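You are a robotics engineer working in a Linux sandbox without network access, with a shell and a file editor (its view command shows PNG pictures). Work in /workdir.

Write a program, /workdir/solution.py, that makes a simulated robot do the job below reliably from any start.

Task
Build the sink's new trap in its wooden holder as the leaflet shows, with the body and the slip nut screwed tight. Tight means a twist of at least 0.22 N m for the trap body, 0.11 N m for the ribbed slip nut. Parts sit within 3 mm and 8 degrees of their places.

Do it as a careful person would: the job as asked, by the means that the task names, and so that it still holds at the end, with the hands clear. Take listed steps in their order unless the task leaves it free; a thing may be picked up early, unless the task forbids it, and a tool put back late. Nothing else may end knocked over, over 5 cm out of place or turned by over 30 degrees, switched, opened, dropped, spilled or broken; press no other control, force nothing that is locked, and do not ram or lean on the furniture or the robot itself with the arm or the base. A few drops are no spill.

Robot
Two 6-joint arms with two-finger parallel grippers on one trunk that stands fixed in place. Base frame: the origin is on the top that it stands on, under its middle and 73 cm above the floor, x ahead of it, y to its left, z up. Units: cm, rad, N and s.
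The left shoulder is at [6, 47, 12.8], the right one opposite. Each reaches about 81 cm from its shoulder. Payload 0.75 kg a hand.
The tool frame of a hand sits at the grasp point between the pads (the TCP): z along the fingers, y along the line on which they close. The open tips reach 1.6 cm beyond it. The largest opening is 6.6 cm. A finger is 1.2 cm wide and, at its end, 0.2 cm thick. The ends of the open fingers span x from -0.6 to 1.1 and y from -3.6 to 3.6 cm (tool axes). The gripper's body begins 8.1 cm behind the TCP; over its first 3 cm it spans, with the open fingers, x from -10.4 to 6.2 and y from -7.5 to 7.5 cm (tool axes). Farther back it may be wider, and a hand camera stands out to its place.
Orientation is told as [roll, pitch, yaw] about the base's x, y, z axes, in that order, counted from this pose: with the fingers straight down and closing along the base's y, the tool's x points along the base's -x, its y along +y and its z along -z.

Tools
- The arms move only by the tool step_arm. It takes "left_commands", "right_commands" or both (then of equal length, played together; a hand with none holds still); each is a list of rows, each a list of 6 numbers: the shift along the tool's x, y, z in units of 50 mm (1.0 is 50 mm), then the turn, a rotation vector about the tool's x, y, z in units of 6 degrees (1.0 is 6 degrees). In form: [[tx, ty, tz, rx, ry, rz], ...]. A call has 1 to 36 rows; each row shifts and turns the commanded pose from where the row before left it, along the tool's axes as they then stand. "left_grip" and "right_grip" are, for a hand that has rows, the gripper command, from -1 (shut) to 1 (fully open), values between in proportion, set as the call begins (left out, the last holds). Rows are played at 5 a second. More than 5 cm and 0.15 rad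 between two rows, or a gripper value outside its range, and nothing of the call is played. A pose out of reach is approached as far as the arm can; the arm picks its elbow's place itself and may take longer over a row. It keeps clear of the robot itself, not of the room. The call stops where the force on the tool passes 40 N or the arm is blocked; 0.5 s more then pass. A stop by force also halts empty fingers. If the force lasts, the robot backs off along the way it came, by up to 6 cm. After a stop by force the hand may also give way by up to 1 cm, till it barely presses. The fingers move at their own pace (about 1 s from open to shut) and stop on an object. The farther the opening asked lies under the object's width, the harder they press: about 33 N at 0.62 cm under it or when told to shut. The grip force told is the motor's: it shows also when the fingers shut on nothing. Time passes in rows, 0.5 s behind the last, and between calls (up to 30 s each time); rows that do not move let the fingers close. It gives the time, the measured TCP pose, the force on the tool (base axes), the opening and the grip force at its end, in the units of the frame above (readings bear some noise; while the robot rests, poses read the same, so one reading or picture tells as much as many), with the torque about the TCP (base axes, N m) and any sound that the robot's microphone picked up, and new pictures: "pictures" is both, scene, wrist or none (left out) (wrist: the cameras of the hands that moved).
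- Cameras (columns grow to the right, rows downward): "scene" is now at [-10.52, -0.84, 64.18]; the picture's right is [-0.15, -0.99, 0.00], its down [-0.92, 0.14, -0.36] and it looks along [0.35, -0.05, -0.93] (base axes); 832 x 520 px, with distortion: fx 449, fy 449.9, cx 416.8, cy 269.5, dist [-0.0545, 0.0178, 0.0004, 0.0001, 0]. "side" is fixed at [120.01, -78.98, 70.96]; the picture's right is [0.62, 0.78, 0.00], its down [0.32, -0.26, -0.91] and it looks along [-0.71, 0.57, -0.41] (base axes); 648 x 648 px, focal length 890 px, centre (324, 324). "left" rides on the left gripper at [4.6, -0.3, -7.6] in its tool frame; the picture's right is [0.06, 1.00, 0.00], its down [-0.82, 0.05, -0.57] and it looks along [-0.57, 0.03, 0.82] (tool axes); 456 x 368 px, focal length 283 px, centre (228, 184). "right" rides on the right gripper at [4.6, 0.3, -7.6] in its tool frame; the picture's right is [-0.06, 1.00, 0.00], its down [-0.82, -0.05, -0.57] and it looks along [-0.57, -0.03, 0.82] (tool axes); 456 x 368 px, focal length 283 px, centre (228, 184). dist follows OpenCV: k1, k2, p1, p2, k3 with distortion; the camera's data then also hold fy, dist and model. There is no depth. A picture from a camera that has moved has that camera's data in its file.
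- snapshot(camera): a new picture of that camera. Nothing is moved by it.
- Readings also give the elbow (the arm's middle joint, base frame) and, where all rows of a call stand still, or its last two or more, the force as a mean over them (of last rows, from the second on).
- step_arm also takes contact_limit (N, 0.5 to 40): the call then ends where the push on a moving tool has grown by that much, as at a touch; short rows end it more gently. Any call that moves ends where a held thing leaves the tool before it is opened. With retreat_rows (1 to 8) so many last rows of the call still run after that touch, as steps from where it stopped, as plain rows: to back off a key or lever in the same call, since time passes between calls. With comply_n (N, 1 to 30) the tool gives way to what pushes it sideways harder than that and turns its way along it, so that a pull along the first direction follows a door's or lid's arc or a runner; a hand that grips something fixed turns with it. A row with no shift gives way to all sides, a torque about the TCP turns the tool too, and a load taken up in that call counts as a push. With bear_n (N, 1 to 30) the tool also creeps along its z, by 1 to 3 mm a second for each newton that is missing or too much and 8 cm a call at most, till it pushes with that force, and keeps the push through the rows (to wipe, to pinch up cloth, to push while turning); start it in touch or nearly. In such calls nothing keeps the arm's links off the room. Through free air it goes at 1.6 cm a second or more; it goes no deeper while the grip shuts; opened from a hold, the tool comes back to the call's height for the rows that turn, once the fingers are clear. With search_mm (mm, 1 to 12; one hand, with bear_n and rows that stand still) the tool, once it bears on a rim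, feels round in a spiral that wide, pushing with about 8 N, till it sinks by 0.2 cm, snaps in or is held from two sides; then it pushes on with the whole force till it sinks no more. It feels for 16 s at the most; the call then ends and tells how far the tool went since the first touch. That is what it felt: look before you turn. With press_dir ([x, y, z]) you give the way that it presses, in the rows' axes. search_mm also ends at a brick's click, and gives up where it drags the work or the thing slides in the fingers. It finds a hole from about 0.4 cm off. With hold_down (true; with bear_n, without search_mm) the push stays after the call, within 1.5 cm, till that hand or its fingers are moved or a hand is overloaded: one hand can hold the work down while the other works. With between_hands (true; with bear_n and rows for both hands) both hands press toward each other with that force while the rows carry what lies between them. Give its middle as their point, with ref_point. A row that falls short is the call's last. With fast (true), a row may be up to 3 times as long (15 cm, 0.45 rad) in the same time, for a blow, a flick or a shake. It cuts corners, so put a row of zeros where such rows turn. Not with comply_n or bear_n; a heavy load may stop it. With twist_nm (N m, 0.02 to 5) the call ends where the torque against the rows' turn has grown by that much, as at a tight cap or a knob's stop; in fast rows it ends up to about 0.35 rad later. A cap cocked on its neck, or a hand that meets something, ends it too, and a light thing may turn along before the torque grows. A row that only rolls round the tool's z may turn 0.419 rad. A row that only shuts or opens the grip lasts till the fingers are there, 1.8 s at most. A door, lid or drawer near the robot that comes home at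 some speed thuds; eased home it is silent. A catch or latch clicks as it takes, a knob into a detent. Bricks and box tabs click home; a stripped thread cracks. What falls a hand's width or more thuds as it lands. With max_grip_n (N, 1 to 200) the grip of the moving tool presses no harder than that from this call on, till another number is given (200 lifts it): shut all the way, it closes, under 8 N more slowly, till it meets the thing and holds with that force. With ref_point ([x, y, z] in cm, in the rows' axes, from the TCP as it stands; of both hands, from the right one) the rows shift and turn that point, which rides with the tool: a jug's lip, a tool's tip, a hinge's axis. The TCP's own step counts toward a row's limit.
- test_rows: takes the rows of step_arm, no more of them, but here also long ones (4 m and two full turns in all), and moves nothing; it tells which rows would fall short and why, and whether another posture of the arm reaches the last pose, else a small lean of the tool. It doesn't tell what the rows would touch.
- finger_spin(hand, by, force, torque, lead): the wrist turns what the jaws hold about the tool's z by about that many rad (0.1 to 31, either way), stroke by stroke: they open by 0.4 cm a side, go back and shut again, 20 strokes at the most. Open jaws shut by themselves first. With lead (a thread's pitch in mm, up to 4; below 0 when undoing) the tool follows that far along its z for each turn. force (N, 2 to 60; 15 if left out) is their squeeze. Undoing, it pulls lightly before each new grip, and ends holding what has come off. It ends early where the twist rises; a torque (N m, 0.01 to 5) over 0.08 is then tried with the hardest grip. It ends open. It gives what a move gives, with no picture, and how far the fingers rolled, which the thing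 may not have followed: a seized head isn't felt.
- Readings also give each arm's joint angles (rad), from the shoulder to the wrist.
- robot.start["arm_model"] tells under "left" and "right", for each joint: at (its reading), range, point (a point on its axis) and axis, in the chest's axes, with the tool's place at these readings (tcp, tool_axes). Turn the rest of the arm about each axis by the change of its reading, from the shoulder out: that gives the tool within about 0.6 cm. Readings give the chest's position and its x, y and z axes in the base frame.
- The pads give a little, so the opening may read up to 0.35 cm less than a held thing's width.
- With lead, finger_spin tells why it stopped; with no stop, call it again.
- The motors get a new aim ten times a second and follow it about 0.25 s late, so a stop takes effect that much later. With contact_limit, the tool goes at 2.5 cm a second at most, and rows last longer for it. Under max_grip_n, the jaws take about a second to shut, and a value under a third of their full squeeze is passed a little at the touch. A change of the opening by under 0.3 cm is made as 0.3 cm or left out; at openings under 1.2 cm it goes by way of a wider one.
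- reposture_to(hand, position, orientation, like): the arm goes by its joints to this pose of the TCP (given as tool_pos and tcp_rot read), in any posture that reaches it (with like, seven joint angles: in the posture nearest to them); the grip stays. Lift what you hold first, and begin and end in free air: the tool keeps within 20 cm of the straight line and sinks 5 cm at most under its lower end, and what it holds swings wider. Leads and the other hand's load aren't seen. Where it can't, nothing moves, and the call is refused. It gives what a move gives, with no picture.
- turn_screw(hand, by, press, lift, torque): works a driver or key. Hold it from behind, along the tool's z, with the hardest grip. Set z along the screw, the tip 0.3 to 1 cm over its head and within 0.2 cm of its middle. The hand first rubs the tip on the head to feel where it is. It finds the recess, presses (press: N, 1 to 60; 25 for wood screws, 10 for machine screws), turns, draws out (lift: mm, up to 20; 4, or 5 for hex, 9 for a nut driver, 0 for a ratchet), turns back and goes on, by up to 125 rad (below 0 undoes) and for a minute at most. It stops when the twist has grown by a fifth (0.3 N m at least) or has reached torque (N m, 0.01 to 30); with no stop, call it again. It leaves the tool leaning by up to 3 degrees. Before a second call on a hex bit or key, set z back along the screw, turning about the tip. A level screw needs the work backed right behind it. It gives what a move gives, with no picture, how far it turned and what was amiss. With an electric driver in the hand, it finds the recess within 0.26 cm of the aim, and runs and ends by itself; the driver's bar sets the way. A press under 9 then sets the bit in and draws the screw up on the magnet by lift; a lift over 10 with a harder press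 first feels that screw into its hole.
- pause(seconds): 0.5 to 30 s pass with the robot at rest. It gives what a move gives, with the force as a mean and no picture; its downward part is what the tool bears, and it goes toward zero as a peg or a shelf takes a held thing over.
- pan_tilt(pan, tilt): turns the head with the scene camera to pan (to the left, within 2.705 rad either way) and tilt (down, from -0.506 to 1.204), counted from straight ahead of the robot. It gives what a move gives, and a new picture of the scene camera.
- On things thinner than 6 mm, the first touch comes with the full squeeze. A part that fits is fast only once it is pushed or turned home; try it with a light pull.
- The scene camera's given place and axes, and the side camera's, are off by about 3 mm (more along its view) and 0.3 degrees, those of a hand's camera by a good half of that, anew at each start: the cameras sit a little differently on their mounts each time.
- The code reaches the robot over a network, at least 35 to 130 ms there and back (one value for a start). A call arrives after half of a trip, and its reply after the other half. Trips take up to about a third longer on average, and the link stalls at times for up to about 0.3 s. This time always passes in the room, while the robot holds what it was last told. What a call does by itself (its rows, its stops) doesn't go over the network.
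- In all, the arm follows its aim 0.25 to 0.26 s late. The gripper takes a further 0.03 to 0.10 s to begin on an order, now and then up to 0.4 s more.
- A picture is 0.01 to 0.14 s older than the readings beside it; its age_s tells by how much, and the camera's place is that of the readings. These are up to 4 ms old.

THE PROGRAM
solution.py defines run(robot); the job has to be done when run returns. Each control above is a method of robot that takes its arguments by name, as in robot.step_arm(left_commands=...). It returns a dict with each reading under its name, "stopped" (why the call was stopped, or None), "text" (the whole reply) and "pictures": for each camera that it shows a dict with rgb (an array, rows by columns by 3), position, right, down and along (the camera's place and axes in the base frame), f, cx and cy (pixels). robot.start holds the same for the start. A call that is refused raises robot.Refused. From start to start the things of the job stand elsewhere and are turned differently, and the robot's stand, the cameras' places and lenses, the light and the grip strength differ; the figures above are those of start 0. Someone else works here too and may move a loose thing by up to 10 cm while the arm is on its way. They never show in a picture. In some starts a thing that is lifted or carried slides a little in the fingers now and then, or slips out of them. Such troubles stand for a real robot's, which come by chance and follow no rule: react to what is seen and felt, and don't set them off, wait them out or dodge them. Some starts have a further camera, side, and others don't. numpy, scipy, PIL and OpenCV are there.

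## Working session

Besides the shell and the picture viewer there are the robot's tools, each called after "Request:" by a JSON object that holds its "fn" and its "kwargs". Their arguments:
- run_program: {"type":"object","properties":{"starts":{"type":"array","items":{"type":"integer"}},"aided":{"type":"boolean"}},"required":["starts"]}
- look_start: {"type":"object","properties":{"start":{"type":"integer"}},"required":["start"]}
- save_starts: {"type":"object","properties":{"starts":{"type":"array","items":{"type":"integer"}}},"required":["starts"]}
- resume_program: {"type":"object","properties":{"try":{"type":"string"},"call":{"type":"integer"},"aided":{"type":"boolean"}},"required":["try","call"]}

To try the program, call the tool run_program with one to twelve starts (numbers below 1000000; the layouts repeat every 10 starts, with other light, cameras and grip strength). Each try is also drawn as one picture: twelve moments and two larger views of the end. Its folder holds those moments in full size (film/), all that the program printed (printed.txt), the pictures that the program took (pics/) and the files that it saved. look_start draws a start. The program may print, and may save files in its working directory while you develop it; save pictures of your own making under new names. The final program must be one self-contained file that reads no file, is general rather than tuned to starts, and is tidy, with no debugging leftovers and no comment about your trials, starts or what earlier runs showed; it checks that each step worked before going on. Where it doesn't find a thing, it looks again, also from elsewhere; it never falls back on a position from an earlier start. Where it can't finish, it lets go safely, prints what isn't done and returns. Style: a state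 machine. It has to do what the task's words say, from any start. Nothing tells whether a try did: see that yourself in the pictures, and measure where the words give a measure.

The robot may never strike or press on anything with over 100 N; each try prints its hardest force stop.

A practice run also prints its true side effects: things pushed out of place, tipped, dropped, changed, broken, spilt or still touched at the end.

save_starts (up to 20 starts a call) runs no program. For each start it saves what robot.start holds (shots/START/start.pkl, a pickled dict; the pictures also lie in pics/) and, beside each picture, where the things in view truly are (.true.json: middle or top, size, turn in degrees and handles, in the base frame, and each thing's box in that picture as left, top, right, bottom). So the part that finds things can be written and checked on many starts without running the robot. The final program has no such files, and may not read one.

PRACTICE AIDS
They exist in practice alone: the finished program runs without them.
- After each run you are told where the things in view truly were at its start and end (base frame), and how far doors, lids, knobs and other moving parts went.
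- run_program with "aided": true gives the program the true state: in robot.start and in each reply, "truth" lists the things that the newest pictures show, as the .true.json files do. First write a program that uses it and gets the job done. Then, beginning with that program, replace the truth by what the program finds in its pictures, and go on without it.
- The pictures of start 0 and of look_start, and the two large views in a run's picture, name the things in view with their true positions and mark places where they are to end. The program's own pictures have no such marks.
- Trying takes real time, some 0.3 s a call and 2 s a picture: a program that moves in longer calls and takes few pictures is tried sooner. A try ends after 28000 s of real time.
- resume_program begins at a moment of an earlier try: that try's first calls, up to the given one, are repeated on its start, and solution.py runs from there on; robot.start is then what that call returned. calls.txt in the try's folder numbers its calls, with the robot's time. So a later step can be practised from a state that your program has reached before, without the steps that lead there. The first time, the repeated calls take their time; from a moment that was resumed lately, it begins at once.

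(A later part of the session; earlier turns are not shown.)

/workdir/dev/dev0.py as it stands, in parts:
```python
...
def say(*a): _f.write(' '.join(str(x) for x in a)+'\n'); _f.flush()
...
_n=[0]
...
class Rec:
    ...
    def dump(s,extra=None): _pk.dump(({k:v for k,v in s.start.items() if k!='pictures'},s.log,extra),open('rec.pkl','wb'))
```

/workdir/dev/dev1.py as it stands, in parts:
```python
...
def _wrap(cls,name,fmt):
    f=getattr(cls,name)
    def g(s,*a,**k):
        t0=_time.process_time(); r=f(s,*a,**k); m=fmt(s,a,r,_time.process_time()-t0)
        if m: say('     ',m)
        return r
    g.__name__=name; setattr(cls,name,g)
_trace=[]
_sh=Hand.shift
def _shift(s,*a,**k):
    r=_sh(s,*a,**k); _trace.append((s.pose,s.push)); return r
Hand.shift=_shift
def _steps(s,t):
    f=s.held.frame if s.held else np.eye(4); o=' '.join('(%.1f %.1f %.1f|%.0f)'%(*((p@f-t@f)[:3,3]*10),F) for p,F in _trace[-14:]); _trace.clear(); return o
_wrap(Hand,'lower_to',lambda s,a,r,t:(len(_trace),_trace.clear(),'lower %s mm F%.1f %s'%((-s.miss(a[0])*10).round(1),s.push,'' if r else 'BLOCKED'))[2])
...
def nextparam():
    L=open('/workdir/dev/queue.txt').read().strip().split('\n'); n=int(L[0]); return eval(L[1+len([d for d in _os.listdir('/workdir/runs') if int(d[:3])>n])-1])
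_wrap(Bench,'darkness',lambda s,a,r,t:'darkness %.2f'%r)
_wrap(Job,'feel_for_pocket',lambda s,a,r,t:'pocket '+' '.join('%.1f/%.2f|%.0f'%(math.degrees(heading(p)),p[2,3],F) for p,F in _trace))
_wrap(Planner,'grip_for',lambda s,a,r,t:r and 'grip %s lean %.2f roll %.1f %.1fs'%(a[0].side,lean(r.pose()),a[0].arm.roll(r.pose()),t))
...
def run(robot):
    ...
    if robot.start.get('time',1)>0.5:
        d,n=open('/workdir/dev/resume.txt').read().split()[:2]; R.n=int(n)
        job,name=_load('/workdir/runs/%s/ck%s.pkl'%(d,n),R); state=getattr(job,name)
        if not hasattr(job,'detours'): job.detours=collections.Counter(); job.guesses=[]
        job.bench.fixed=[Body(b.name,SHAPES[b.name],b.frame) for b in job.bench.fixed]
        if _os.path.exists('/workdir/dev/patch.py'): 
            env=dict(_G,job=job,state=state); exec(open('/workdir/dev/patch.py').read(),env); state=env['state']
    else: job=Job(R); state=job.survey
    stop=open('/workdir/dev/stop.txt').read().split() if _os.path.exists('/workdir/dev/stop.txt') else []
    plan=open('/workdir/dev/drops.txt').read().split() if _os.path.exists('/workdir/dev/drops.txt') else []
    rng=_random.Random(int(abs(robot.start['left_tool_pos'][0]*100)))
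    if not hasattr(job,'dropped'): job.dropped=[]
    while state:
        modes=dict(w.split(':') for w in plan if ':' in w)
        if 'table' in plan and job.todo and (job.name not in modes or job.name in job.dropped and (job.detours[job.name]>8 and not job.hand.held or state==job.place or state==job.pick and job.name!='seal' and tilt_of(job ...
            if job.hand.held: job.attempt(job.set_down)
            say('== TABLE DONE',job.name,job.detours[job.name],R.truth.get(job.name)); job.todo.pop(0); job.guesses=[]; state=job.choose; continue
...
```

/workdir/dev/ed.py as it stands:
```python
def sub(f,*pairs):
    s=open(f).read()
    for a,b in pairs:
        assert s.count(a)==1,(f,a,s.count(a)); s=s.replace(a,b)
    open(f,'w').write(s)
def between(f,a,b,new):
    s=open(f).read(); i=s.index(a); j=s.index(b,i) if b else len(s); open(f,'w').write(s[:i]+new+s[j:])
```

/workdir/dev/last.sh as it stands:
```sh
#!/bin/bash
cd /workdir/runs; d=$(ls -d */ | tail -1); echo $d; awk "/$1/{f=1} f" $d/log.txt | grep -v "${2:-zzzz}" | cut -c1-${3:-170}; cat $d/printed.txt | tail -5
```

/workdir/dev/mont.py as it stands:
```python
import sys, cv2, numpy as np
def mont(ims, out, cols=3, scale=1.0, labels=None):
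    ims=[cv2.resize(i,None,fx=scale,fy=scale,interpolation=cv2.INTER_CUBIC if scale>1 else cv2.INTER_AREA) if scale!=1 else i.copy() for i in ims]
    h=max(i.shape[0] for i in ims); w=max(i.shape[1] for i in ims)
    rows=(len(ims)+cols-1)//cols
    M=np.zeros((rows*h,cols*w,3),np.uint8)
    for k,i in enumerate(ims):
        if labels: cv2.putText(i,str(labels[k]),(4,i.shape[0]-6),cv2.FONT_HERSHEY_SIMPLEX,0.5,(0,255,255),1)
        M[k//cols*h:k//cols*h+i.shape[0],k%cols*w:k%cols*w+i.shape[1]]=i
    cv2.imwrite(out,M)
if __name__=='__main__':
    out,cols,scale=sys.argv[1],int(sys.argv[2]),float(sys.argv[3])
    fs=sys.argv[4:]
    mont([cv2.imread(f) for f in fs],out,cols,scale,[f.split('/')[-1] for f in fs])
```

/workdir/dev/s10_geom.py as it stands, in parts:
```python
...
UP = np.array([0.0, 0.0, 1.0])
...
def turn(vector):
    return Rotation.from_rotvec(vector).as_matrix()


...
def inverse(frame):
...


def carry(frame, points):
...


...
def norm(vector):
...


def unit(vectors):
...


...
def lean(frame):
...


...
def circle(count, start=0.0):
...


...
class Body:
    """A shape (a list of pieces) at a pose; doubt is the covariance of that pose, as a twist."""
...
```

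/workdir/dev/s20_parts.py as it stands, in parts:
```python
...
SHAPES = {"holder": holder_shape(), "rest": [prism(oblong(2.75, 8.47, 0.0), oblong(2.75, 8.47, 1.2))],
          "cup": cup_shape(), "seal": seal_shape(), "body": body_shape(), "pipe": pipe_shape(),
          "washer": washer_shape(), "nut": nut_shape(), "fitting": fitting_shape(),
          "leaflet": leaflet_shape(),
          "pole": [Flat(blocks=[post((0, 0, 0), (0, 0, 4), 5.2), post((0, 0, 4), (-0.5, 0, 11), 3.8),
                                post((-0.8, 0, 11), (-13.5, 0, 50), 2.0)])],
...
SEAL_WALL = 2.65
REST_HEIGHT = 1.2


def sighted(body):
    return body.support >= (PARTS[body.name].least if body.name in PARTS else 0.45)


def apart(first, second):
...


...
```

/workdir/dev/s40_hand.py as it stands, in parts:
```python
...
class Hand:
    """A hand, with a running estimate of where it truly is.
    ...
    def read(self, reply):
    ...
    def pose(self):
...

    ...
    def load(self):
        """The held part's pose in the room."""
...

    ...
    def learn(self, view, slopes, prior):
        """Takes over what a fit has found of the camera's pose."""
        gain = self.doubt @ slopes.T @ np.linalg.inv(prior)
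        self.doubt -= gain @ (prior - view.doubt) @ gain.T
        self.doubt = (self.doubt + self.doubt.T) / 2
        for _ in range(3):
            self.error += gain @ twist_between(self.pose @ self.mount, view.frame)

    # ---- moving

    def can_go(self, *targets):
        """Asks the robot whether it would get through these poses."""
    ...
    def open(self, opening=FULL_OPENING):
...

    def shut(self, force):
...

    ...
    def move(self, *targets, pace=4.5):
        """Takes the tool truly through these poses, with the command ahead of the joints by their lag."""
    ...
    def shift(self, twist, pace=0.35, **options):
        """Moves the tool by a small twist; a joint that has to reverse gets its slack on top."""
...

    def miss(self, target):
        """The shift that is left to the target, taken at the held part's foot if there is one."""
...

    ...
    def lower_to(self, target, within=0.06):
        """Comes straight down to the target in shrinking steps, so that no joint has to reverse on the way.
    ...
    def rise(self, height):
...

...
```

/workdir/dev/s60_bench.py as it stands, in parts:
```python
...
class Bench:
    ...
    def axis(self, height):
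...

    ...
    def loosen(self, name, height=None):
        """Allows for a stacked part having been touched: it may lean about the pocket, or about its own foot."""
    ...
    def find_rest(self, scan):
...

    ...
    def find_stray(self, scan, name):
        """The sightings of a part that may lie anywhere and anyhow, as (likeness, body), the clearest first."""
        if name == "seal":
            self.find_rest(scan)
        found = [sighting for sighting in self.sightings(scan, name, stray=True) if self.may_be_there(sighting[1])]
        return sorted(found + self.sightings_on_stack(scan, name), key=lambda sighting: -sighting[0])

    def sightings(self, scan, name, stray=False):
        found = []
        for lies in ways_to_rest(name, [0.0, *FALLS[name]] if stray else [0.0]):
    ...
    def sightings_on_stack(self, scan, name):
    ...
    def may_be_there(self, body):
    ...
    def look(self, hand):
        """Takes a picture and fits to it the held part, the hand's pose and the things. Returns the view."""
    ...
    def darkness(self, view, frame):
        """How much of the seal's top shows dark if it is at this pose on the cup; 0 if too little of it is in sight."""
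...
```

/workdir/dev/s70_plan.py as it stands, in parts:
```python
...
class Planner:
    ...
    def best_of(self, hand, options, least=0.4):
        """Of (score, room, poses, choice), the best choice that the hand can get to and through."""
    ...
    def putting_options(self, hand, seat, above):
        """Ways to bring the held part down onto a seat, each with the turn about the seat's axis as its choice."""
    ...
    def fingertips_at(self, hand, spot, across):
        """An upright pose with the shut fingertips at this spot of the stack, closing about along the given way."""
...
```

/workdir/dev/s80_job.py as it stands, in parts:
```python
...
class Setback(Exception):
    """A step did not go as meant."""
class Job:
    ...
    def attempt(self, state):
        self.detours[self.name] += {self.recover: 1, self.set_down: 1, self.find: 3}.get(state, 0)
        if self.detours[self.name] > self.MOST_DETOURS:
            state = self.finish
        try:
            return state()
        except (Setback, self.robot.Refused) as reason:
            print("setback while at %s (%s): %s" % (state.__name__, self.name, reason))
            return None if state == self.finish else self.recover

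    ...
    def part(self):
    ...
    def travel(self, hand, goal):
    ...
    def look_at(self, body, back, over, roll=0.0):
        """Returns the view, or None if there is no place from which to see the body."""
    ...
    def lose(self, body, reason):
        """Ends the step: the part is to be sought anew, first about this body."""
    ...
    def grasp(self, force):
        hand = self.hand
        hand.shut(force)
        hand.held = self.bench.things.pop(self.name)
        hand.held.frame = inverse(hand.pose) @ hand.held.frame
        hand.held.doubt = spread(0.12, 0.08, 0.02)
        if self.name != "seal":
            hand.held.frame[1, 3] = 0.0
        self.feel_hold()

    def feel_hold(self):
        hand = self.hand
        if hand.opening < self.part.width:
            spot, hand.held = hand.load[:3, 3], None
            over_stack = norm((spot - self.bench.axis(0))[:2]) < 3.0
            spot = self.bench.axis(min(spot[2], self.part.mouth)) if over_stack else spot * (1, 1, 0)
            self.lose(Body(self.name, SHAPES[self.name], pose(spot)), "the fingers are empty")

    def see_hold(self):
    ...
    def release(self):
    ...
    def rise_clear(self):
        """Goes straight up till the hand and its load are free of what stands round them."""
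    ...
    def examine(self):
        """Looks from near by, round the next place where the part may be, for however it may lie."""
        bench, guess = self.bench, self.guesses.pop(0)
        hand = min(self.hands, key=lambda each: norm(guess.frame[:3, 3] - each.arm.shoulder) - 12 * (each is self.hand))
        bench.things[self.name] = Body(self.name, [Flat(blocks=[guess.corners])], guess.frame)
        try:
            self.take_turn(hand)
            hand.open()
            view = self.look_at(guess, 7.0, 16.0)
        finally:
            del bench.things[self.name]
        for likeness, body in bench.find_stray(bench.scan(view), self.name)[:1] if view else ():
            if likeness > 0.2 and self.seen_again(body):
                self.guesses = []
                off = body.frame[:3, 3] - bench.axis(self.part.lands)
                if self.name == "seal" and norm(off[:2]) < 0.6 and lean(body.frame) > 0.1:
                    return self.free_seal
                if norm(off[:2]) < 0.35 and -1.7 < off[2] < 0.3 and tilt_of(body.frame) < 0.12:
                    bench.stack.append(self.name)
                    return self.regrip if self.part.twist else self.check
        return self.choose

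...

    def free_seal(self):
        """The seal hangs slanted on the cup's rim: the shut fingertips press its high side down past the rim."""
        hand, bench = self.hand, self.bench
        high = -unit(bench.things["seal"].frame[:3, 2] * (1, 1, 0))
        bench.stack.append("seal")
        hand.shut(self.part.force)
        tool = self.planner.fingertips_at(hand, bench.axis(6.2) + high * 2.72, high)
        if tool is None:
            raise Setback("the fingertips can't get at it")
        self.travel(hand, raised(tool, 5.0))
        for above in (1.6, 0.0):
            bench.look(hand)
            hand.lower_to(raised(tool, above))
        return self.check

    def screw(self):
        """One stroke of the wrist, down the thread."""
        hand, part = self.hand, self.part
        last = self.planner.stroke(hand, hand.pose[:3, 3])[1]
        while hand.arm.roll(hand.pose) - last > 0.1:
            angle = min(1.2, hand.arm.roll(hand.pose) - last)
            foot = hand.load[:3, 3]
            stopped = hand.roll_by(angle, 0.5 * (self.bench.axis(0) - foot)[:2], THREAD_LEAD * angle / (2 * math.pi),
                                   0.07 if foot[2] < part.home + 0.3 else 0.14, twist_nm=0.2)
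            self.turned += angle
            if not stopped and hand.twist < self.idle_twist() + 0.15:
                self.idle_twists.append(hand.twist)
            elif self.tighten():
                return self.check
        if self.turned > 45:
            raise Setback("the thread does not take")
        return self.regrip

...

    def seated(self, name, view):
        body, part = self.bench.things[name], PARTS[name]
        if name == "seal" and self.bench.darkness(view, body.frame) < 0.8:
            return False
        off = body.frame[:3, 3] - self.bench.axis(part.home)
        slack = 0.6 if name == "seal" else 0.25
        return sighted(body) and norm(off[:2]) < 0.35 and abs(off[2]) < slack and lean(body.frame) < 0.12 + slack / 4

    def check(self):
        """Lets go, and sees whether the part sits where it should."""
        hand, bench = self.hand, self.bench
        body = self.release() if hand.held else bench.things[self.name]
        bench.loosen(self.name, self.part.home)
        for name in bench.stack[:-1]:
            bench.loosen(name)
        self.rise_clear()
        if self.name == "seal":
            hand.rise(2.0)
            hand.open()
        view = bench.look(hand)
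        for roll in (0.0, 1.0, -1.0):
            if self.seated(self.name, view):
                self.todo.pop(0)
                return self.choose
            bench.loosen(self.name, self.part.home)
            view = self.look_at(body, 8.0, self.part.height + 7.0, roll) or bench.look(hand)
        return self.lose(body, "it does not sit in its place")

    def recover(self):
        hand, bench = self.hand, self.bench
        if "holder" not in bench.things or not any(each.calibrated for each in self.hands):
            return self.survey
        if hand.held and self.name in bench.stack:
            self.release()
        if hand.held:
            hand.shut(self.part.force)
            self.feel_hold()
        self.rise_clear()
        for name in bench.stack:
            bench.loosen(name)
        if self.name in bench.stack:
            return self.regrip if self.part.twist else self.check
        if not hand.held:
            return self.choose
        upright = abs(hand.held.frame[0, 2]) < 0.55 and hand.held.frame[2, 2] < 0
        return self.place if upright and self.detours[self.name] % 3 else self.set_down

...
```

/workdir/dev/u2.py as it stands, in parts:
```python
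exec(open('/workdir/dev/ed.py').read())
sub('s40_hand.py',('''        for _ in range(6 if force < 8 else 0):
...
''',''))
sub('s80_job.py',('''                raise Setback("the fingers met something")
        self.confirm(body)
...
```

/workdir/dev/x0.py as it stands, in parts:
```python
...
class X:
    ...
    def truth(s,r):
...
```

```bash
cd /workdir/dev; cat ed.py; cp -r . /tmp/dev_bak2 2>/dev/null; mkdir -p bak2; cp s[0-9][0-9]_*.py bak2/; cat > /tmp/e.py <<'EOF'
exec(open('/workdir/dev/ed.py').read())
sub('s20_parts.py',('''REST_HEIGHT = 1.2
''','''REST_HEIGHT = 1.2

# How the seal may lie on the cup, in the cup's frame: flat on its shoulder, or else slanted over its rim.
SEAL_LIES = [pose(UP * 4.6)] + [
    pose(low * aside + UP * height, turn(np.cross(UP, low) * tilt)) @ pose(UP * -0.2) for low in circle(16)
    for tilt, aside, height in ((0.26, 0.05, 5.6), (0.36, 0.3, 5.8), (0.38, 0.55, 5.8), (0.55, 0.8, 5.7), (0.72, 1.1, 5.55))]
'''))
sub('s60_bench.py',('''        if name == "seal":
            self.find_rest(scan)
        found = [sighting for sighting in self.sightings(scan, name, stray=True) if self.may_be_there(sighting[1])]
        return sorted(found + self.sightings_on_stack(scan, name), key=lambda sighting: -sighting[0])
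''','''        if name == "seal":
            self.find_rest(scan)
        found = [sighting for sighting in self.sightings(scan, name, stray=True) if self.may_be_there(sighting[1])]
        if name != "seal":
            found += self.sightings_on_stack(scan, name)
        return sorted(found, key=lambda sighting: -sighting[0])
'''))
sub('s80_job.py',('''            spot = self.bench.axis(min(spot[2], self.part.mouth)) if over_stack else spot * (1, 1, 0)
            self.lose(Body(self.name, SHAPES[self.name], pose(spot)), "the fingers are empty")
''','''            spot = self.bench.axis(min(spot[2], self.part.mouth)) if over_stack else spot * (1, 1, 0)
            self.lose(Body(self.name, SHAPES[self.name], pose(spot)), "the fingers are empty")
'''),
('''        bench, guess = self.bench, self.guesses.pop(0)
''','''        bench, guess = self.bench, self.guesses.pop(0)
        if self.name == "seal" and apart(guess, bench.things["cup"]) < 7.0 and guess.frame[2, 3] > 4.0:
            bench.stack.append("seal")
            return self.check
'''),
('''                if self.name == "seal" and norm(off[:2]) < 0.6 and lean(body.frame) > 0.1:
                    return self.free_seal
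''',''),
('''        self.feel_hold()
        bench.stack.append(self.name)
        self.turned''','''        for _ in range(3):
            if self.name == "seal" and norm(hand.miss(tool())[:2]) > 0.11:
                hand.shift(np.r_[0.8 * hand.miss(tool())[:2], np.zeros(4)])
        self.feel_hold()
        bench.stack.append(self.name)
        self.turned'''))
between('s80_job.py','    def free_seal(self):','    def screw(self):','''    def check_seal(self):
        """Tells from three sides whether the seal lies flat on the cup's shoulder, hangs slanted on its rim, or is gone."""
        hand, bench = self.hand, self.bench
        cup, seal, shares = bench.things["cup"], bench.things["seal"], np.zeros(len(SEAL_LIES))
        hand.rise(2.0)
        hand.open()
        for roll in np.array([1.0, 0.0, -1.0]) * math.copysign(1.1, hand.arm.roll(hand.pose)):
            bench.loosen("seal", self.part.home)
            view = self.look_at(seal, 7.0, 8.0, roll) or bench.look(hand)
            shares += np.array([bench.darkness(view, cup.frame @ lie) for lie in SEAL_LIES]) / 3
        if shares[0] > max(0.7, shares.max() - 0.03):
            self.todo.pop(0)
            return self.choose
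        if shares.max() < 0.6:
            return self.lose(Body("seal", SHAPES["seal"], pose(bench.axis(0))), "it is not on the cup")
        seal.frame = cup.frame @ SEAL_LIES[1 + shares[1:].argmax()]
        return self.free_seal

    def free_seal(self):
        """The shut fingertips draw the slanted seal's high side out over the cup's rim, and press it down past it."""
        hand, bench = self.hand, self.bench
        high = -unit(bench.things["seal"].frame[:3, 2] * (1, 1, 0))
        hand.shut(self.part.force)
        tool = self.planner.fingertips_at(hand, bench.axis(6.75), high)
        if tool is None:
            raise Setback("the fingertips can't get at it")

        def out(radius, above=0.0):
            return pose(high * radius + UP * above) @ tool

        self.travel(hand, out(0.0, 4.5))
        for above in (1.6, 0.0):
            bench.look(hand)
            hand.lower_to(out(0.0, above), within=0.15)
        for radius in (0.8, 1.4, 1.8, 2.1):
            hand.shift(np.r_[hand.miss(out(radius)), np.zeros(3)])
        hand.move(out(1.8, 2.5), out(2.72, 2.5), pace=1.5)
        for above in (1.0, -0.55):
            bench.look(hand)
            hand.lower_to(out(2.72, above))
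        return self.check

''')
between('s80_job.py','    def seated(self, name, view):','    def recover(self):','''    def check(self):
        """Lets go, and sees whether the part sits where it should."""
        hand, bench = self.hand, self.bench
        body = self.release() if hand.held else bench.things[self.name]
        bench.loosen(self.name, self.part.home)
        for name in bench.stack[:-1]:
            bench.loosen(name)
        self.rise_clear()
        if self.name == "seal":
            return self.check_seal
        bench.look(hand)
        for roll in (0.0, 1.0, -1.0):
            off = body.frame[:3, 3] - bench.axis(self.part.home)
            if sighted(body) and norm(off[:2]) < 0.35 and abs(off[2]) < 0.25 and lean(body.frame) < 0.18:
                self.todo.pop(0)
                return self.choose
            bench.loosen(self.name, self.part.home)
            self.look_at(body, 8.0, self.part.height + 7.0, roll)
        return self.lose(body, "it does not sit in its place")

''')
sub('s80_job.py',('{self.recover: 1, self.set_down: 1, self.find: 3}','{self.recover: 1, self.set_down: 1, self.free_seal: 2, self.find: 3}'))
sub('dev1.py',('''_wrap(Bench,'darkness',lambda s,a,r,t:'darkness %.2f'%r)
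''','''_dk=[]
def _dark(s,a,r,t):
    _dk.append(r)
    if len(_dk)%len(SEAL_LIES)==0:
        D=np.reshape(_dk,(-1,len(SEAL_LIES))); v=a[0]; _pk.dump(dict(rgb=v.rgb.astype(np.uint8),view={k:x for k,x in vars(v).items() if k in('frame','focal','centre','dist','size','doubt')},cup=s.things['cup'].frame,truth=_R[0].truth.get('seal')),open('dark%03d.pkl'%_n[0],'wb'))
        m='dark flat %.2f best %d %.2f'%(D[-1,0],1+D[-1,1:].argmax(),D[-1,1:].max())
        if len(D)==3: M=D.mean(0); i=1+M[1:].argmax(); m+=' || MEAN flat %.2f best slant %d (az %.0f) %.2f true %s'%(M[0],(i-1)%5,(i-1)//5*22.5,M[i],[_R[0].truth.get('seal',{}).get(k) for k in('centre','tilt')]); _dk.clear()
        return m
_wrap(Bench,'darkness',_dark)
'''),('''_trace=[]
_sh=Hand.shift
def _shift(s,*a,**k):
    r=_sh(s,*a,**k); _trace.append((s.pose,s.push)); return r''','''_trace=[]
_sh=Hand.shift
def _shift(s,*a,**k):
    import sys; r=_sh(s,*a,**k); _trace.append((s.pose,s.push))
    if sys._getframe(1).f_code.co_name in('place','free_seal'): say('      shift',(np.array(a[0][:3])*10).round(1),'->',((s.load[:3,3] if s.held else carry(s.pose,(0.35,0,1.6)))-_B[0].axis(0)).round(2),'F%.1f'%s.push)
    return r
_B=[None]'''),('''    stop=open(''','''    _B[0]=job.bench
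    stop=open('''))
EOF
python3 /tmp/e.py; echo "body_choose" > stop.txt; echo "045_start133 72" > resume.txt; grep -n "== seal" ../runs/045_start13[34]/log.txt | head -20; ./mk.sh dev0.py dev1.py
```

```text
def sub(f,*pairs):
    s=open(f).read()
    for a,b in pairs:
        assert s.count(a)==1,(f,a,s.count(a)); s=s.replace(a,b)
    open(f,'w').write(s)
def between(f,a,b,new):
    s=open(f).read(); i=s.index(a); j=s.index(b,i) if b else len(s); open(f,'w').write(s[:i]+new+s[j:])
../runs/045_start133/log.txt:38:== seal choose call 54 t 96 real 161 cpu 22 left est [-0.01 -0.03  0.65] 0.2deg true [16.0, 5.0, 3.6] yaw 29.0 tilt 0
../runs/045_start133/log.txt:40:== seal pick call 55 t 96 real 161 cpu 22 left est [14.19 21.5   1.2 ] 0.0deg true [14.7, 21.6, 1.4] yaw -74.0 tilt 0
../runs/045_start133/log.txt:52:== seal place call 72 t 123 real 196 cpu 23 left  true [14.5, 21.8, 7.7] yaw -75.0 tilt 1
../runs/045_start133/log.txt:58:== seal check call 85 t 142 real 231 cpu 24 left  true [16.0, 4.7, 6.9] yaw -165.0 tilt 1
../runs/045_start133/log.txt:75:== seal recover call 99 t 164 real 259 cpu 26 left est [15.46  4.9   5.16] 1.5deg true [16.0, 4.9, 6.2] yaw -162.0 tilt 15
../runs/045_start133/log.txt:78:== seal choose call 100 t 166 real 260 cpu 26 left est [-0.07  0.01  0.64] 0.2deg true [15.9, 5.0, 3.6] yaw 30.0 tilt 0
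../runs/045_start133/log.txt:79:== seal examine call 100 t 166 real 260 cpu 26 left est [15.46  4.9   5.16] 1.5deg true [16.0, 4.9, 6.2] yaw -162.0 tilt 15
../runs/045_start133/log.txt:85:== seal choose call 107 t 177 real 275 cpu 28 left est [-0.06  0.01  0.63] 0.3deg true [15.9, 5.0, 3.6] yaw 30.0 tilt 0
../runs/045_start133/log.txt:87:== seal pick call 108 t 177 real 278 cpu 30 left est [15.42  4.82  5.96] 14.1deg true [16.0, 4.9, 6.2] yaw -162.0 tilt 15
../runs/045_start133/log.txt:99:== seal place call 123 t 212 real 321 cpu 32 left  true [15.9, 5.1, 11.5] yaw -162.0 tilt 33
../runs/045_start133/log.txt:103:== seal recover call 126 t 218 real 332 cpu 33 left  true [16.3, 5.0, 10.4] yaw -72.0 tilt 20
../runs/045_start133/log.txt:107:== seal place call 128 t 222 real 338 cpu 33 left  true [16.3, 5.0, 11.9] yaw -72.0 tilt 20
../runs/045_start133/log.txt:111:== seal recover call 131 t 223 real 343 cpu 33 left  true [16.4, 4.9, 10.4] yaw -72.0 tilt 20
../runs/045_start133/log.txt:115:== seal set_down call 133 t 227 real 349 cpu 33 left  true [16.4, 5.0, 11.6] yaw -72.0 tilt 20
../runs/045_start133/log.txt:124:== seal choose call 146 t 247 real 382 cpu 34 left est [-0.07 -0.    0.65] 0.1deg true [15.4, 4.4, 4.3] yaw 57.0 tilt 37
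../runs/045_start133/log.txt:125:== seal examine call 146 t 247 real 382 cpu 34 left est [27.   32.97 -0.47] 0.0deg true [27.7, 33.3, 0.2] yaw -32.0 tilt 0
../runs/045_start133/log.txt:131:== seal choose call 153 t 257 real 394 cpu 36 left est [-0.07 -0.    0.65] 0.1deg true [15.4, 4.4, 4.3] yaw 57.0 tilt 37
../runs/045_start133/log.txt:133:== seal pick call 154 t 257 real 395 cpu 36 left est [27.29 33.11  0.  ] 0.0deg true [27.7, 33.3, 0.2] yaw -32.0 tilt 0
../runs/045_start133/log.txt:145:== seal place call 170 t 282 real 424 cpu 37 left  true [27.9, 33.6, 6.8] yaw -35.0 tilt 0
../runs/045_start133/log.txt:151:== seal check call 184 t 300 real 459 cpu 38 left  true [15.9, 5.2, 7.1] yaw -64.0 tilt 19
```

Request:
{"fn": "resume_program", "kwargs": {"try": "045_start133", "call": 72, "aided": true}}

```text
start 133: the program ran to its end; ended at 165 s after 29 calls; force stops 0; side effects: none; picture: runs/058_start133/film.png
truly, at the start (base frame, cm): trap cup middle [10.3, 32.3, 3.0], turned 32.0 degrees; black seal middle [14.7, 21.6, 1.4], turned -74.0 degrees; inlet pipe middle [28.4, -3.9, 3.8], turned -33.0 degrees; red washer middle [3.7, -23.0, 0.4], turned -175.0 degrees; steel waste fitting middle [7.1, 8.3, 2.0], turned -96.0 degrees; trap body middle [30.1, 12.2, 3.4], turned 54.0 degrees; ribbed slip nut middle [19.5, -28.3, 1.2], turned 127.0 degrees; trap leaflet middle [49.5, 8.7, 13.3], turned -89.0 degrees; seal rest middle [14.7, 21.6, 0.6], turned -74.0 degrees
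truly, at the end (base frame, cm): trap cup middle [16.0, 5.0, 3.6], turned 30.0 degrees; black seal middle [16.0, 5.0, 5.4], turned -165.0 degrees; inlet pipe middle [28.4, -3.9, 3.8], turned -33.0 degrees; red washer middle [3.7, -23.0, 0.4], turned -175.0 degrees; steel waste fitting middle [7.1, 8.3, 2.0], turned -96.0 degrees; trap body middle [30.1, 12.2, 3.4], turned 54.0 degrees; ribbed slip nut middle [19.5, -28.3, 1.2], turned 127.0 degrees; seal rest middle [14.6, 21.8, 0.6], turned -74.0 degrees; trap leaflet middle [49.5, 8.7, 13.3], turned -89.0 degrees
```

```bash
cd /workdir/dev; ./last.sh "==" zzz 230
```

```text
058_start133/
== seal place call 72 t 124 real 0 cpu 1 left  
      move l reach 44 z 11 roll -0.1 sag [-1.5  3.4 -0.4] [0.5 0.2 0.6] miss [2.2 1.3 3.7]
   look 1 l [seal 0.78/244 at [ 0.31 -2.67  1.42] ax [0.2 1.6]] holder 0.91/116 body 1.00/77 nut 0.00/22 cup 0.89/112 | d 0.4mm 0.2deg 0.3s
      lower [-0.1 -0.1 -1.5] mm F1.7 
   look 2 l [seal 0.79/245 at [ 0.31 -2.67  1.44] ax [0.4 1.7]] holder 0.89/104 body 1.00/41 cup 0.88/130 | d 0.3mm 0.0deg 0.3s
      land (-0.2 -0.3 4.8|1) (0.1 -0.4 2.3|1) (0.6 -0.4 1.4|7) (1.2 -0.3 1.0|9)
      shift [-1.   0.2  0. ] -> [-0.01 -0.1   6.7 ] F10.6
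      shift [-1.   0.3  0. ] -> [-0.02 -0.1   6.7 ] F8.5
      shift [-0.9  0.3  0. ] -> [-0.06 -0.1   6.7 ] F10.8
== seal check call 88 t 144 real 35 cpu 1 left  true [16.0, 4.9, 6.9] yaw -165.0 tilt 1
      open 2.60 w2.50
      move l reach 44 z 12 roll -0.1 sag [ -2.5   0.6 -10. ] [0.5 1.5 0.1] miss [-1.6  0.5  0.7]
      rise 3.0 reach 44: [-1.  -1.4 30.7] [-0.3  0.1 -0.1]
== seal check_seal call 90 t 148 real 40 cpu 1 left est [0.   0.   5.16] 0.0deg true [16.0, 5.0, 5.4] yaw -165.0 tilt 0
      move l reach 44 z 14 roll -0.1 sag [ -1.9   0.7 -10. ] [0.6 1.5 0.1] miss [-0.2  0.2  0.2]
      rise 2.0 reach 43: [-0.2 -0.1 20.2] [ 0.1 -0.  -0. ]
      move l reach 40 z 13 roll -1.2 sag [ 2.8 -0.7 -2.9] [0.5 0.4 0.3] miss [ 0.4 -1.2  0.7]
   look 3 l holder 0.73/329 rest 0.89/27 body 1.00/12 washer 0.86/50 fitting 0.70/53 pipe 0.82/17 cup 0.96/166 seal 0.58/122 | d 0.6mm 0.1deg 0.4s
      dark flat 0.97 best 12 0.93
      move l reach 36 z 13 roll -0.1 sag [ 2.3  2.5 -2.6] [0.4 0.7 0. ] miss [ 1.   0.4 -1.2]
   look 4 l holder 0.82/337 body 1.00/35 nut 0.78/40 washer 0.88/33 fitting 0.83/72 pipe 0.80/83 cup 0.90/165 seal 0.57/123 | d 0.5mm 0.1deg 0.4s
      dark flat 0.97 best 70 0.60
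      move l reach 40 z 13 roll 1.1 sag [-1.   5.7 -1.5] [0.6 0.2 0. ] miss [ 3.5 -0.2 -0.6]
   look 5 l holder 0.80/296 rest 0.84/67 body 0.89/149 fitting 0.89/70 pipe 0.73/82 cup 0.87/170 seal 0.61/125 | d 0.3mm 0.1deg 0.4s
      dark flat 0.97 best 31 0.93 || MEAN flat 0.97 best slant 1 (az 45) 0.68 true [[16.0, 5.0, 5.4], 0]
== body choose call 101 t 165 real 59 cpu 4 left est [ 0.03 -0.04  5.16] 0.5deg true [16.0, 5.0, 5.4] yaw -165.0 tilt 0
END todo ['body', 'pipe', 'washer', 'nut', 'fitting'] setbacks {'cup': 0, 'seal': 0} calls 101 t 165 real 59
```

```bash
cd /workdir/dev; cat > patch.py <<'EOF'
def exp():
    P=nextparam(); say('PARAM',P)
    hand,bench=job.hand,job.bench; guide=bench.things['cup']
    def seat(above=0.0): return guide.frame @ pose(UP*(6.6-guide.frame[2,3]+above))
    turned=job.planner.best_of(hand,job.planner.putting_options(hand,seat(),3.0))
    def tool(above=0.0):
        t=seat(above)@turned@inverse(hand.held.frame); side=np.sign(hand.held.frame[1,3])
        t[:3,3]+=t[:3,0]*P.get('x',0)+t[:3,1]*side*P.get('y',0); return t
    job.travel(hand,tool(3.0)); job.see_hold(); hand.lower_to(tool(1.2)); job.see_hold(); hand.lower_to(tool(P.get('z',0.3)))
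    bench.stack.append('seal'); return job.check
state=exp
EOF
cat > queue.txt <<'EOF'
58
dict(x=0.3)
dict(y=-0.45)
dict(y=0.8,x=-0.5)
dict(x=-0.14)
dict(x=1.1,z=1.0)
dict(y=-0.9,x=-0.7,z=1.5)
EOF
```

```text
(no output)
```

Request:
{"fn": "resume_program", "kwargs": {"try": "045_start133", "call": 72, "aided": true}}

```text
start 133: the program ran to its end; ended at 216 s after 64 calls; force stops 0; side effects: none; picture: runs/059_start133/film.png
truly, at the start (base frame, cm): trap cup middle [10.3, 32.3, 3.0], turned 32.0 degrees; black seal middle [14.7, 21.6, 1.4], turned -74.0 degrees; inlet pipe middle [28.4, -3.9, 3.8], turned -33.0 degrees; red washer middle [3.7, -23.0, 0.4], turned -175.0 degrees; steel waste fitting middle [7.1, 8.3, 2.0], turned -96.0 degrees; trap body middle [30.1, 12.2, 3.4], turned 54.0 degrees; ribbed slip nut middle [19.5, -28.3, 1.2], turned 127.0 degrees; trap leaflet middle [49.5, 8.7, 13.3], turned -89.0 degrees; seal rest middle [14.7, 21.6, 0.6], turned -74.0 degrees
truly, at the end (base frame, cm): trap cup middle [15.9, 5.0, 3.6], turned 30.0 degrees; black seal middle [15.9, 5.0, 5.4], turned -164.0 degrees; inlet pipe middle [28.4, -3.9, 3.8], turned -33.0 degrees; red washer middle [3.7, -23.0, 0.4], turned -175.0 degrees; steel waste fitting middle [7.1, 8.3, 2.0], turned -96.0 degrees; trap body middle [30.1, 12.2, 3.4], turned 54.0 degrees; ribbed slip nut middle [19.5, -28.3, 1.2], turned 127.0 degrees; seal rest middle [14.6, 21.8, 0.6], turned -74.0 degrees; trap leaflet middle [49.5, 8.7, 13.3], turned -89.0 degrees
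```

Request:
{"fn": "resume_program", "kwargs": {"try": "045_start133", "call": 72, "aided": true}}

```text
start 133: the program ran to its end; ended at 272 s after 101 calls; force stops 0; side effects: none; picture: runs/060_start133/film.png
truly, at the start (base frame, cm): trap cup middle [10.3, 32.3, 3.0], turned 32.0 degrees; black seal middle [14.7, 21.6, 1.4], turned -74.0 degrees; inlet pipe middle [28.4, -3.9, 3.8], turned -33.0 degrees; red washer middle [3.7, -23.0, 0.4], turned -175.0 degrees; steel waste fitting middle [7.1, 8.3, 2.0], turned -96.0 degrees; trap body middle [30.1, 12.2, 3.4], turned 54.0 degrees; ribbed slip nut middle [19.5, -28.3, 1.2], turned 127.0 degrees; trap leaflet middle [49.5, 8.7, 13.3], turned -89.0 degrees; seal rest middle [14.7, 21.6, 0.6], turned -74.0 degrees
truly, at the end (base frame, cm): trap cup middle [16.0, 5.0, 3.6], turned 30.0 degrees; black seal middle [16.1, 5.0, 5.4], turned -163.0 degrees; inlet pipe middle [28.4, -3.9, 3.8], turned -33.0 degrees; red washer middle [3.7, -23.0, 0.4], turned -175.0 degrees; steel waste fitting middle [7.1, 8.3, 2.0], turned -96.0 degrees; trap body middle [30.1, 12.2, 3.4], turned 54.0 degrees; ribbed slip nut middle [19.5, -28.3, 1.2], turned 127.0 degrees; seal rest middle [14.6, 21.8, 0.6], turned -74.0 degrees; trap leaflet middle [49.5, 8.7, 13.3], turned -89.0 degrees
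```

Request:
{"fn": "resume_program", "kwargs": {"try": "045_start133", "call": 72, "aided": true}}

```text
start 133: the program ran to its end; ended at 395 s after 180 calls; force stops 0; side effects: none; picture: runs/061_start133/film.png
truly, at the start (base frame, cm): trap cup middle [10.3, 32.3, 3.0], turned 32.0 degrees; black seal middle [14.7, 21.6, 1.4], turned -74.0 degrees; inlet pipe middle [28.4, -3.9, 3.8], turned -33.0 degrees; red washer middle [3.7, -23.0, 0.4], turned -175.0 degrees; steel waste fitting middle [7.1, 8.3, 2.0], turned -96.0 degrees; trap body middle [30.1, 12.2, 3.4], turned 54.0 degrees; ribbed slip nut middle [19.5, -28.3, 1.2], turned 127.0 degrees; trap leaflet middle [49.5, 8.7, 13.3], turned -89.0 degrees; seal rest middle [14.7, 21.6, 0.6], turned -74.0 degrees
truly, at the end (base frame, cm): trap cup middle [15.9, 5.0, 3.6], turned 30.0 degrees; black seal middle [16.0, 5.0, 5.4], turned -163.0 degrees; inlet pipe middle [28.4, -3.9, 3.8], turned -33.0 degrees; red washer middle [3.7, -23.0, 0.4], turned -175.0 degrees; steel waste fitting middle [7.1, 8.3, 2.0], turned -96.0 degrees; trap body middle [30.1, 12.2, 3.4], turned 54.0 degrees; ribbed slip nut middle [19.5, -28.3, 1.2], turned 127.0 degrees; seal rest middle [14.6, 21.8, 0.6], turned -74.0 degrees; trap leaflet middle [49.5, 8.7, 13.3], turned -89.0 degrees
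```

```bash
cd /workdir/runs; for d in 059* 060* 061*; do echo $d; grep -E "==|PARAM|MEAN|shift|lower|END|!!" $d/log.txt | cut -c1-190; done
```

```text
059_start133
== seal exp call 72 t 124 real 0 cpu 0 left  
PARAM {'x': 0.3}
      lower [-0.9  0.5 -2.6] mm F1.0 
      lower [-0.5  0.5 -1.3] mm F1.1 
== seal check call 84 t 141 real 32 cpu 1 left  true [15.9, 5.3, 7.0] yaw -165.0 tilt 1
== seal check_seal call 86 t 144 real 37 cpu 1 left est [0.   0.   5.16] 0.0deg true [15.9, 5.4, 6.3] yaw -165.0 tilt 21
      dark flat 0.59 best 17 1.00 || MEAN flat 0.83 best slant 1 (az 68) 1.00 true [[15.9, 5.4, 6.3], 21]
== seal free_seal call 97 t 161 real 58 cpu 4 left est [-0.1   0.22  6.25] 20.6deg true [15.9, 5.4, 6.3] yaw -165.0 tilt 21
      lower [-0.8  0.3 -1.1] mm F1.7 
      lower [-0.1  0.4  0.2] mm F1.7 
      shift [ 1.2 -8.4 -0.2] -> [ 0.14 -0.67  6.58] F-0.8
      shift [ 0.5 -7.2  1.7] -> [ 0.26 -1.29  6.76] F-0.1
      shift [-0.2 -5.  -0.1] -> [ 0.13 -1.91  6.66] F-0.4
      shift [ 1.5 -1.6  0.9] -> [ 0.21 -2.09  6.77] F-0.4
      lower [-0.3  0.2 -0. ] mm F2.6 
      lower [ 0.1  0.6 -2.7] mm F0.6 
== seal check call 124 t 199 real 100 cpu 6 left est [-0.06 -0.02  6.16] 15.9deg true [15.9, 5.0, 5.4] yaw -164.0 tilt 0
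== seal check_seal call 125 t 200 real 102 cpu 6 left est [0.   0.   5.16] 0.0deg true [15.9, 5.0, 5.4] yaw -164.0 tilt 0
      dark flat 0.97 best 12 0.88 || MEAN flat 0.96 best slant 1 (az 45) 0.64 true [[15.9, 5.0, 5.4], 0]
== body choose call 136 t 216 real 123 cpu 8 left est [ 0.   -0.    5.16] 0.0deg true [15.9, 5.0, 5.4] yaw -164.0 tilt 0
END todo ['body', 'pipe', 'washer', 'nut', 'fitting'] setbacks {'cup': 0, 'seal': 2} calls 136 t 216 real 123
060_start133
== seal exp call 72 t 124 real 0 cpu 0 left  
PARAM {'y': -0.45}
      lower [-1.1  0.6 -1.9] mm F1.0 
      lower [ 0.2  0.5 -0.3] mm F2.0 
== seal check call 84 t 140 real 31 cpu 1 left  true [16.4, 5.1, 7.1] yaw -165.0 tilt 1
== seal check_seal call 86 t 143 real 34 cpu 1 left est [0.   0.   5.16] 0.0deg true [16.4, 5.1, 6.3] yaw -165.0 tilt 21
      dark flat 0.18 best 2 0.96 || MEAN flat 0.54 best slant 2 (az 0) 0.97 true [[16.4, 5.1, 6.3], 21]
== seal free_seal call 97 t 160 real 54 cpu 4 left est [0.4  0.2  6.24] 21.6deg true [16.4, 5.1, 6.3] yaw -165.0 tilt 21
      lower [-0.3 -0.3 -0.6] mm F2.8 
      lower [-0.5  1.2 -1.4] mm F0.1 
      shift [-6.5 -5.2  1.4] -> [-0.63 -0.24  6.63] F-0.9
      shift [-5.8 -4.5  1.2] -> [-1.13 -0.73  6.78] F-0.8
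      shift [-4.4 -1.5 -0.3] -> [-1.7  -0.99  6.78] F-1.3
      shift [-1.3 -0.4 -0.3] -> [-1.83 -1.06  6.73] F-0.5
      lower [-0.2 -0.1  0.5] mm F3.0 
      lower [-0.1  0.3  0.9] mm F2.5 
== seal check call 122 t 195 real 87 cpu 5 left est [-0.08 -0.04  6.31] 17.2deg true [14.9, 4.3, 8.7] yaw 179.0 tilt 67
== seal check_seal call 123 t 197 real 89 cpu 5 left est [0.   0.   5.16] 0.0deg true [15.5, 4.7, 6.4] yaw -164.0 tilt 20
      dark flat 0.50 best 43 0.96 || MEAN flat 0.48 best slant 2 (az 180) 0.95 true [[15.5, 4.7, 6.4], 20]
== seal free_seal call 134 t 214 real 104 cpu 8 left est [-0.37 -0.23  6.26] 21.9deg true [15.5, 4.7, 6.4] yaw -164.0 tilt 20
      lower [-0.1 -0.8  0.3] mm F2.3 
      lower [ 0.1 -0.1 -1. ] mm F1.8 
      shift [6.9 4.1 1. ] -> [0.68 0.54 6.22] F0.7
      shift [5.3 1.7 5.3] -> [1.17 0.81 6.45] F-1.7
      shift [3.9 1.1 3.1] -> [1.42 0.97 6.52] F-2.2
      shift [3.9 1.1 2.4] -> [1.8  1.09 6.72] F-3.7
      lower [-0.2 -0.1 -1.3] mm F2.0 
      lower [ 0.1 -0.1  0.5] mm F2.2 
== seal check call 161 t 254 real 138 cpu 10 left est [ 0.04 -0.01  6.16] 16.4deg true [16.1, 5.0, 5.4] yaw -163.0 tilt 0
== seal check_seal call 162 t 255 real 139 cpu 10 left est [0.   0.   5.16] 0.0deg true [16.1, 5.0, 5.4] yaw -163.0 tilt 0
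      dark flat 0.94 best 7 0.90 || MEAN flat 0.95 best slant 1 (az 45) 0.65 true [[16.1, 5.0, 5.4], 0]
== body choose call 173 t 272 real 157 cpu 13 left est [ 0.02 -0.03  5.17] 0.6deg true [16.1, 5.0, 5.4] yaw -163.0 tilt 0
END todo ['body', 'pipe', 'washer', 'nut', 'fitting'] setbacks {'cup': 0, 'seal': 4} calls 173 t 272 real 157
061_start133
== seal exp call 72 t 124 real 0 cpu 1 left  
PARAM {'y': 0.8, 'x': -0.5}
      lower [-0.9  0.1 -2.2] mm F1.4 
      lower [-0.6  0.3 -1.2] mm F1.9 
== seal check call 84 t 140 real 32 cpu 1 left  true [15.3, 4.3, 7.0] yaw -165.0 tilt 1
== seal check_seal call 86 t 144 real 35 cpu 1 left est [0.   0.   5.16] 0.0deg true [15.3, 4.3, 6.2] yaw -171.0 tilt 34
      dark flat 0.38 best 49 0.85 || MEAN flat 0.21 best slant 3 (az 202) 0.83 true [[15.3, 4.3, 6.2], 34]
== seal free_seal call 97 t 160 real 54 cpu 4 left est [-0.44 -0.58  6.16] 31.7deg true [15.3, 4.3, 6.2] yaw -171.0 tilt 34
      lower [-0.2 -1.   0.2] mm F1.3 
      lower [-1.6  0.7 -2.1] mm F-1.1 
      shift [6.4 5.6 2.1] -> [0.69 0.6  6.19] F-0.1
      shift [1.5 5.3 5.6] -> [0.72 1.18 6.55] F-0.3
      shift [3.6 2.8 2.1] -> [0.94 1.3  6.66] F-0.8
      shift [3.3 3.9 1. ] -> [1.22 1.79 6.76] F-0.5
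      lower [ 0.4 -0.1  0.8] mm F2.0 
      lower [ 0.4  0.4 -0.3] mm F0.5 
== seal check call 124 t 202 real 95 cpu 6 left est [0.32 0.17 5.98] 30.4deg true [16.7, 5.6, 9.0] yaw 180.0 tilt 59
== seal check_seal call 125 t 203 real 97 cpu 6 left est [0.   0.   5.16] 0.0deg true [15.9, 4.9, 6.2] yaw -163.0 tilt 15
      dark flat 0.59 best 51 0.95 || MEAN flat 0.57 best slant 0 (az 225) 0.96 true [[15.9, 4.9, 6.2], 15]
== seal free_seal call 136 t 219 real 113 cpu 9 left est [-0.06 -0.05  6.03] 15.2deg true [15.9, 4.9, 6.2] yaw -163.0 tilt 15
      lower [-0.1 -0.8 -0.4] mm F1.9 
      lower [ 0.4 -0.4  0.3] mm F1.3 
      shift [ 1.7  8.1 -0.3] -> [0.14 0.95 5.77] F-0.7
      shift [2.3 4.3 9.8] -> [0.34 1.39 6.62] F-1.2
      shift [1.4 3.7 1.3] -> [0.47 1.71 6.92] F-0.4
      shift [ 0.9  3.4 -1.6] -> [0.52 2.1  6.72] F-0.8
      lower [ 0.3  0.9 -1.3] mm F3.1 
      lower [-0.1  0.2 -0.3] mm F0.7 
== seal check call 165 t 263 real 152 cpu 10 left est [-0.06 -0.07  5.99] 14.6deg true [16.3, 6.2, 9.0] yaw -180.0 tilt 65
== seal check_seal call 166 t 265 real 153 cpu 10 left est [0.   0.   5.16] 0.0deg true [15.9, 4.9, 6.2] yaw -164.0 tilt 16
      dark flat 0.59 best 51 0.95 || MEAN flat 0.55 best slant 0 (az 225) 0.95 true [[15.9, 4.9, 6.2], 16]
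== seal free_seal call 177 t 280 real 170 cpu 13 left est [-0.03 -0.07  6.04] 15.1deg true [15.9, 4.9, 6.2] yaw -164.0 tilt 16
      lower [1.1 0.1 0.4] mm F2.6 
      lower [ 0.1  0.3 -0.9] mm F2.1 
      shift [2.  7.4 0.9] -> [0.22 0.88 5.88] F-0.6
      shift [1.3 5.1 8.8] -> [0.32 1.26 6.65] F-0.7
      shift [1.4 5.1 1. ] -> [0.48 1.85 6.81] F-1.1
      shift [ 0.6  2.1 -0.5] -> [0.45 1.99 6.78] F0.4
      lower [-0.4 -0.2  1.2] mm F1.8 
      lower [-0.3 -0.2 -0.6] mm F2.2 
== seal check call 203 t 321 real 210 cpu 14 left est [-0.04 -0.08  5.99] 14.2deg true [16.1, 6.1, 9.1] yaw 180.0 tilt 65
== seal check_seal call 204 t 323 real 212 cpu 15 left est [0.   0.   5.16] 0.0deg true [15.9, 4.9, 6.2] yaw -164.0 tilt 17
      dark flat 0.59 best 51 0.97 || MEAN flat 0.58 best slant 0 (az 202) 0.93 true [[15.9, 4.9, 6.2], 17]
== seal free_seal call 215 t 338 real 232 cpu 17 left est [-0.03 -0.02  6.03] 15.1deg true [15.9, 4.9, 6.2] yaw -164.0 tilt 17
      lower [ 0.1 -0.6  0.6] mm F2.1 
      lower [-0.2 -0.1  0.2] mm F1.7 
      shift [ 5.   6.4 -0.2] -> [0.49 0.85 5.82] F0.3
      shift [3.5 2.8 9.4] -> [0.76 1.3  6.48] F-4.0
      shift [3.2 1.7 2.8] -> [1.04 1.36 6.81] F-2.8
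      shift [ 2.3  3.4 -0.5] -> [1.23 1.62 6.93] F-1.1
      lower [0.1 0.6 0.1] mm F2.6 
      lower [ 0.4 -0.1 -0.9] mm F1.8 
== seal check call 240 t 378 real 277 cpu 19 left est [-0.04 -0.04  5.98] 14.9deg true [16.0, 5.0, 5.4] yaw -163.0 tilt 0
== seal check_seal call 241 t 379 real 279 cpu 19 left est [0.   0.   5.16] 0.0deg true [16.0, 5.0, 5.4] yaw -163.0 tilt 0
      dark flat 0.97 best 7 0.90 || MEAN flat 0.97 best slant 1 (az 45) 0.65 true [[16.0, 5.0, 5.4], 0]
== body choose call 252 t 395 real 298 cpu 22 left est [-0.04 -0.03  5.18] 0.2deg true [16.0, 5.0, 5.4] yaw -163.0 tilt 0
END todo ['body', 'pipe', 'washer', 'nut', 'fitting'] setbacks {'cup': 0, 'seal': 8} calls 252 t 395 real 298
```

```bash
cd /workdir/runs/061_start133; ls o*.jpg | tr '\n' ' '; cd /workdir/dev; python3 mont.py /workdir/v/m.jpg 3 0.6 ../runs/061_start133/o01[2-8]*.jpg
```

```text
o001_seal_exp.jpg o002_seal_exp.jpg o003_seal_check_seal.jpg o004_seal_check_seal.jpg o005_seal_check_seal.jpg o006_seal_free_seal.jpg o007_seal_free_seal.jpg o008_seal_free_seal.jpg o009_seal_free_seal.jpg o010_seal_check_seal.jpg o011_seal_check_seal.jpg o012_seal_check_seal.jpg o013_seal_free_seal.jpg o014_seal_free_seal.jpg o015_seal_free_seal.jpg o016_seal_free_seal.jpg o017_seal_check_seal.jpg o018_seal_check_seal.jpg o019_seal_check_seal.jpg o020_seal_free_seal.jpg o021_seal_free_seal.jpg o022_seal_free_seal.jpg o023_seal_free_seal.jpg o024_seal_check_seal.jpg o025_seal_check_seal.jpg o026_seal_check_seal.jpg o027_seal_free_seal.jpg o028_seal_free_seal.jpg o029_seal_free_seal.jpg o030_seal_free_seal.jpg o031_seal_check_seal.jpg o032_seal_check_seal.jpg o033_seal_check_seal.jpg 
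```

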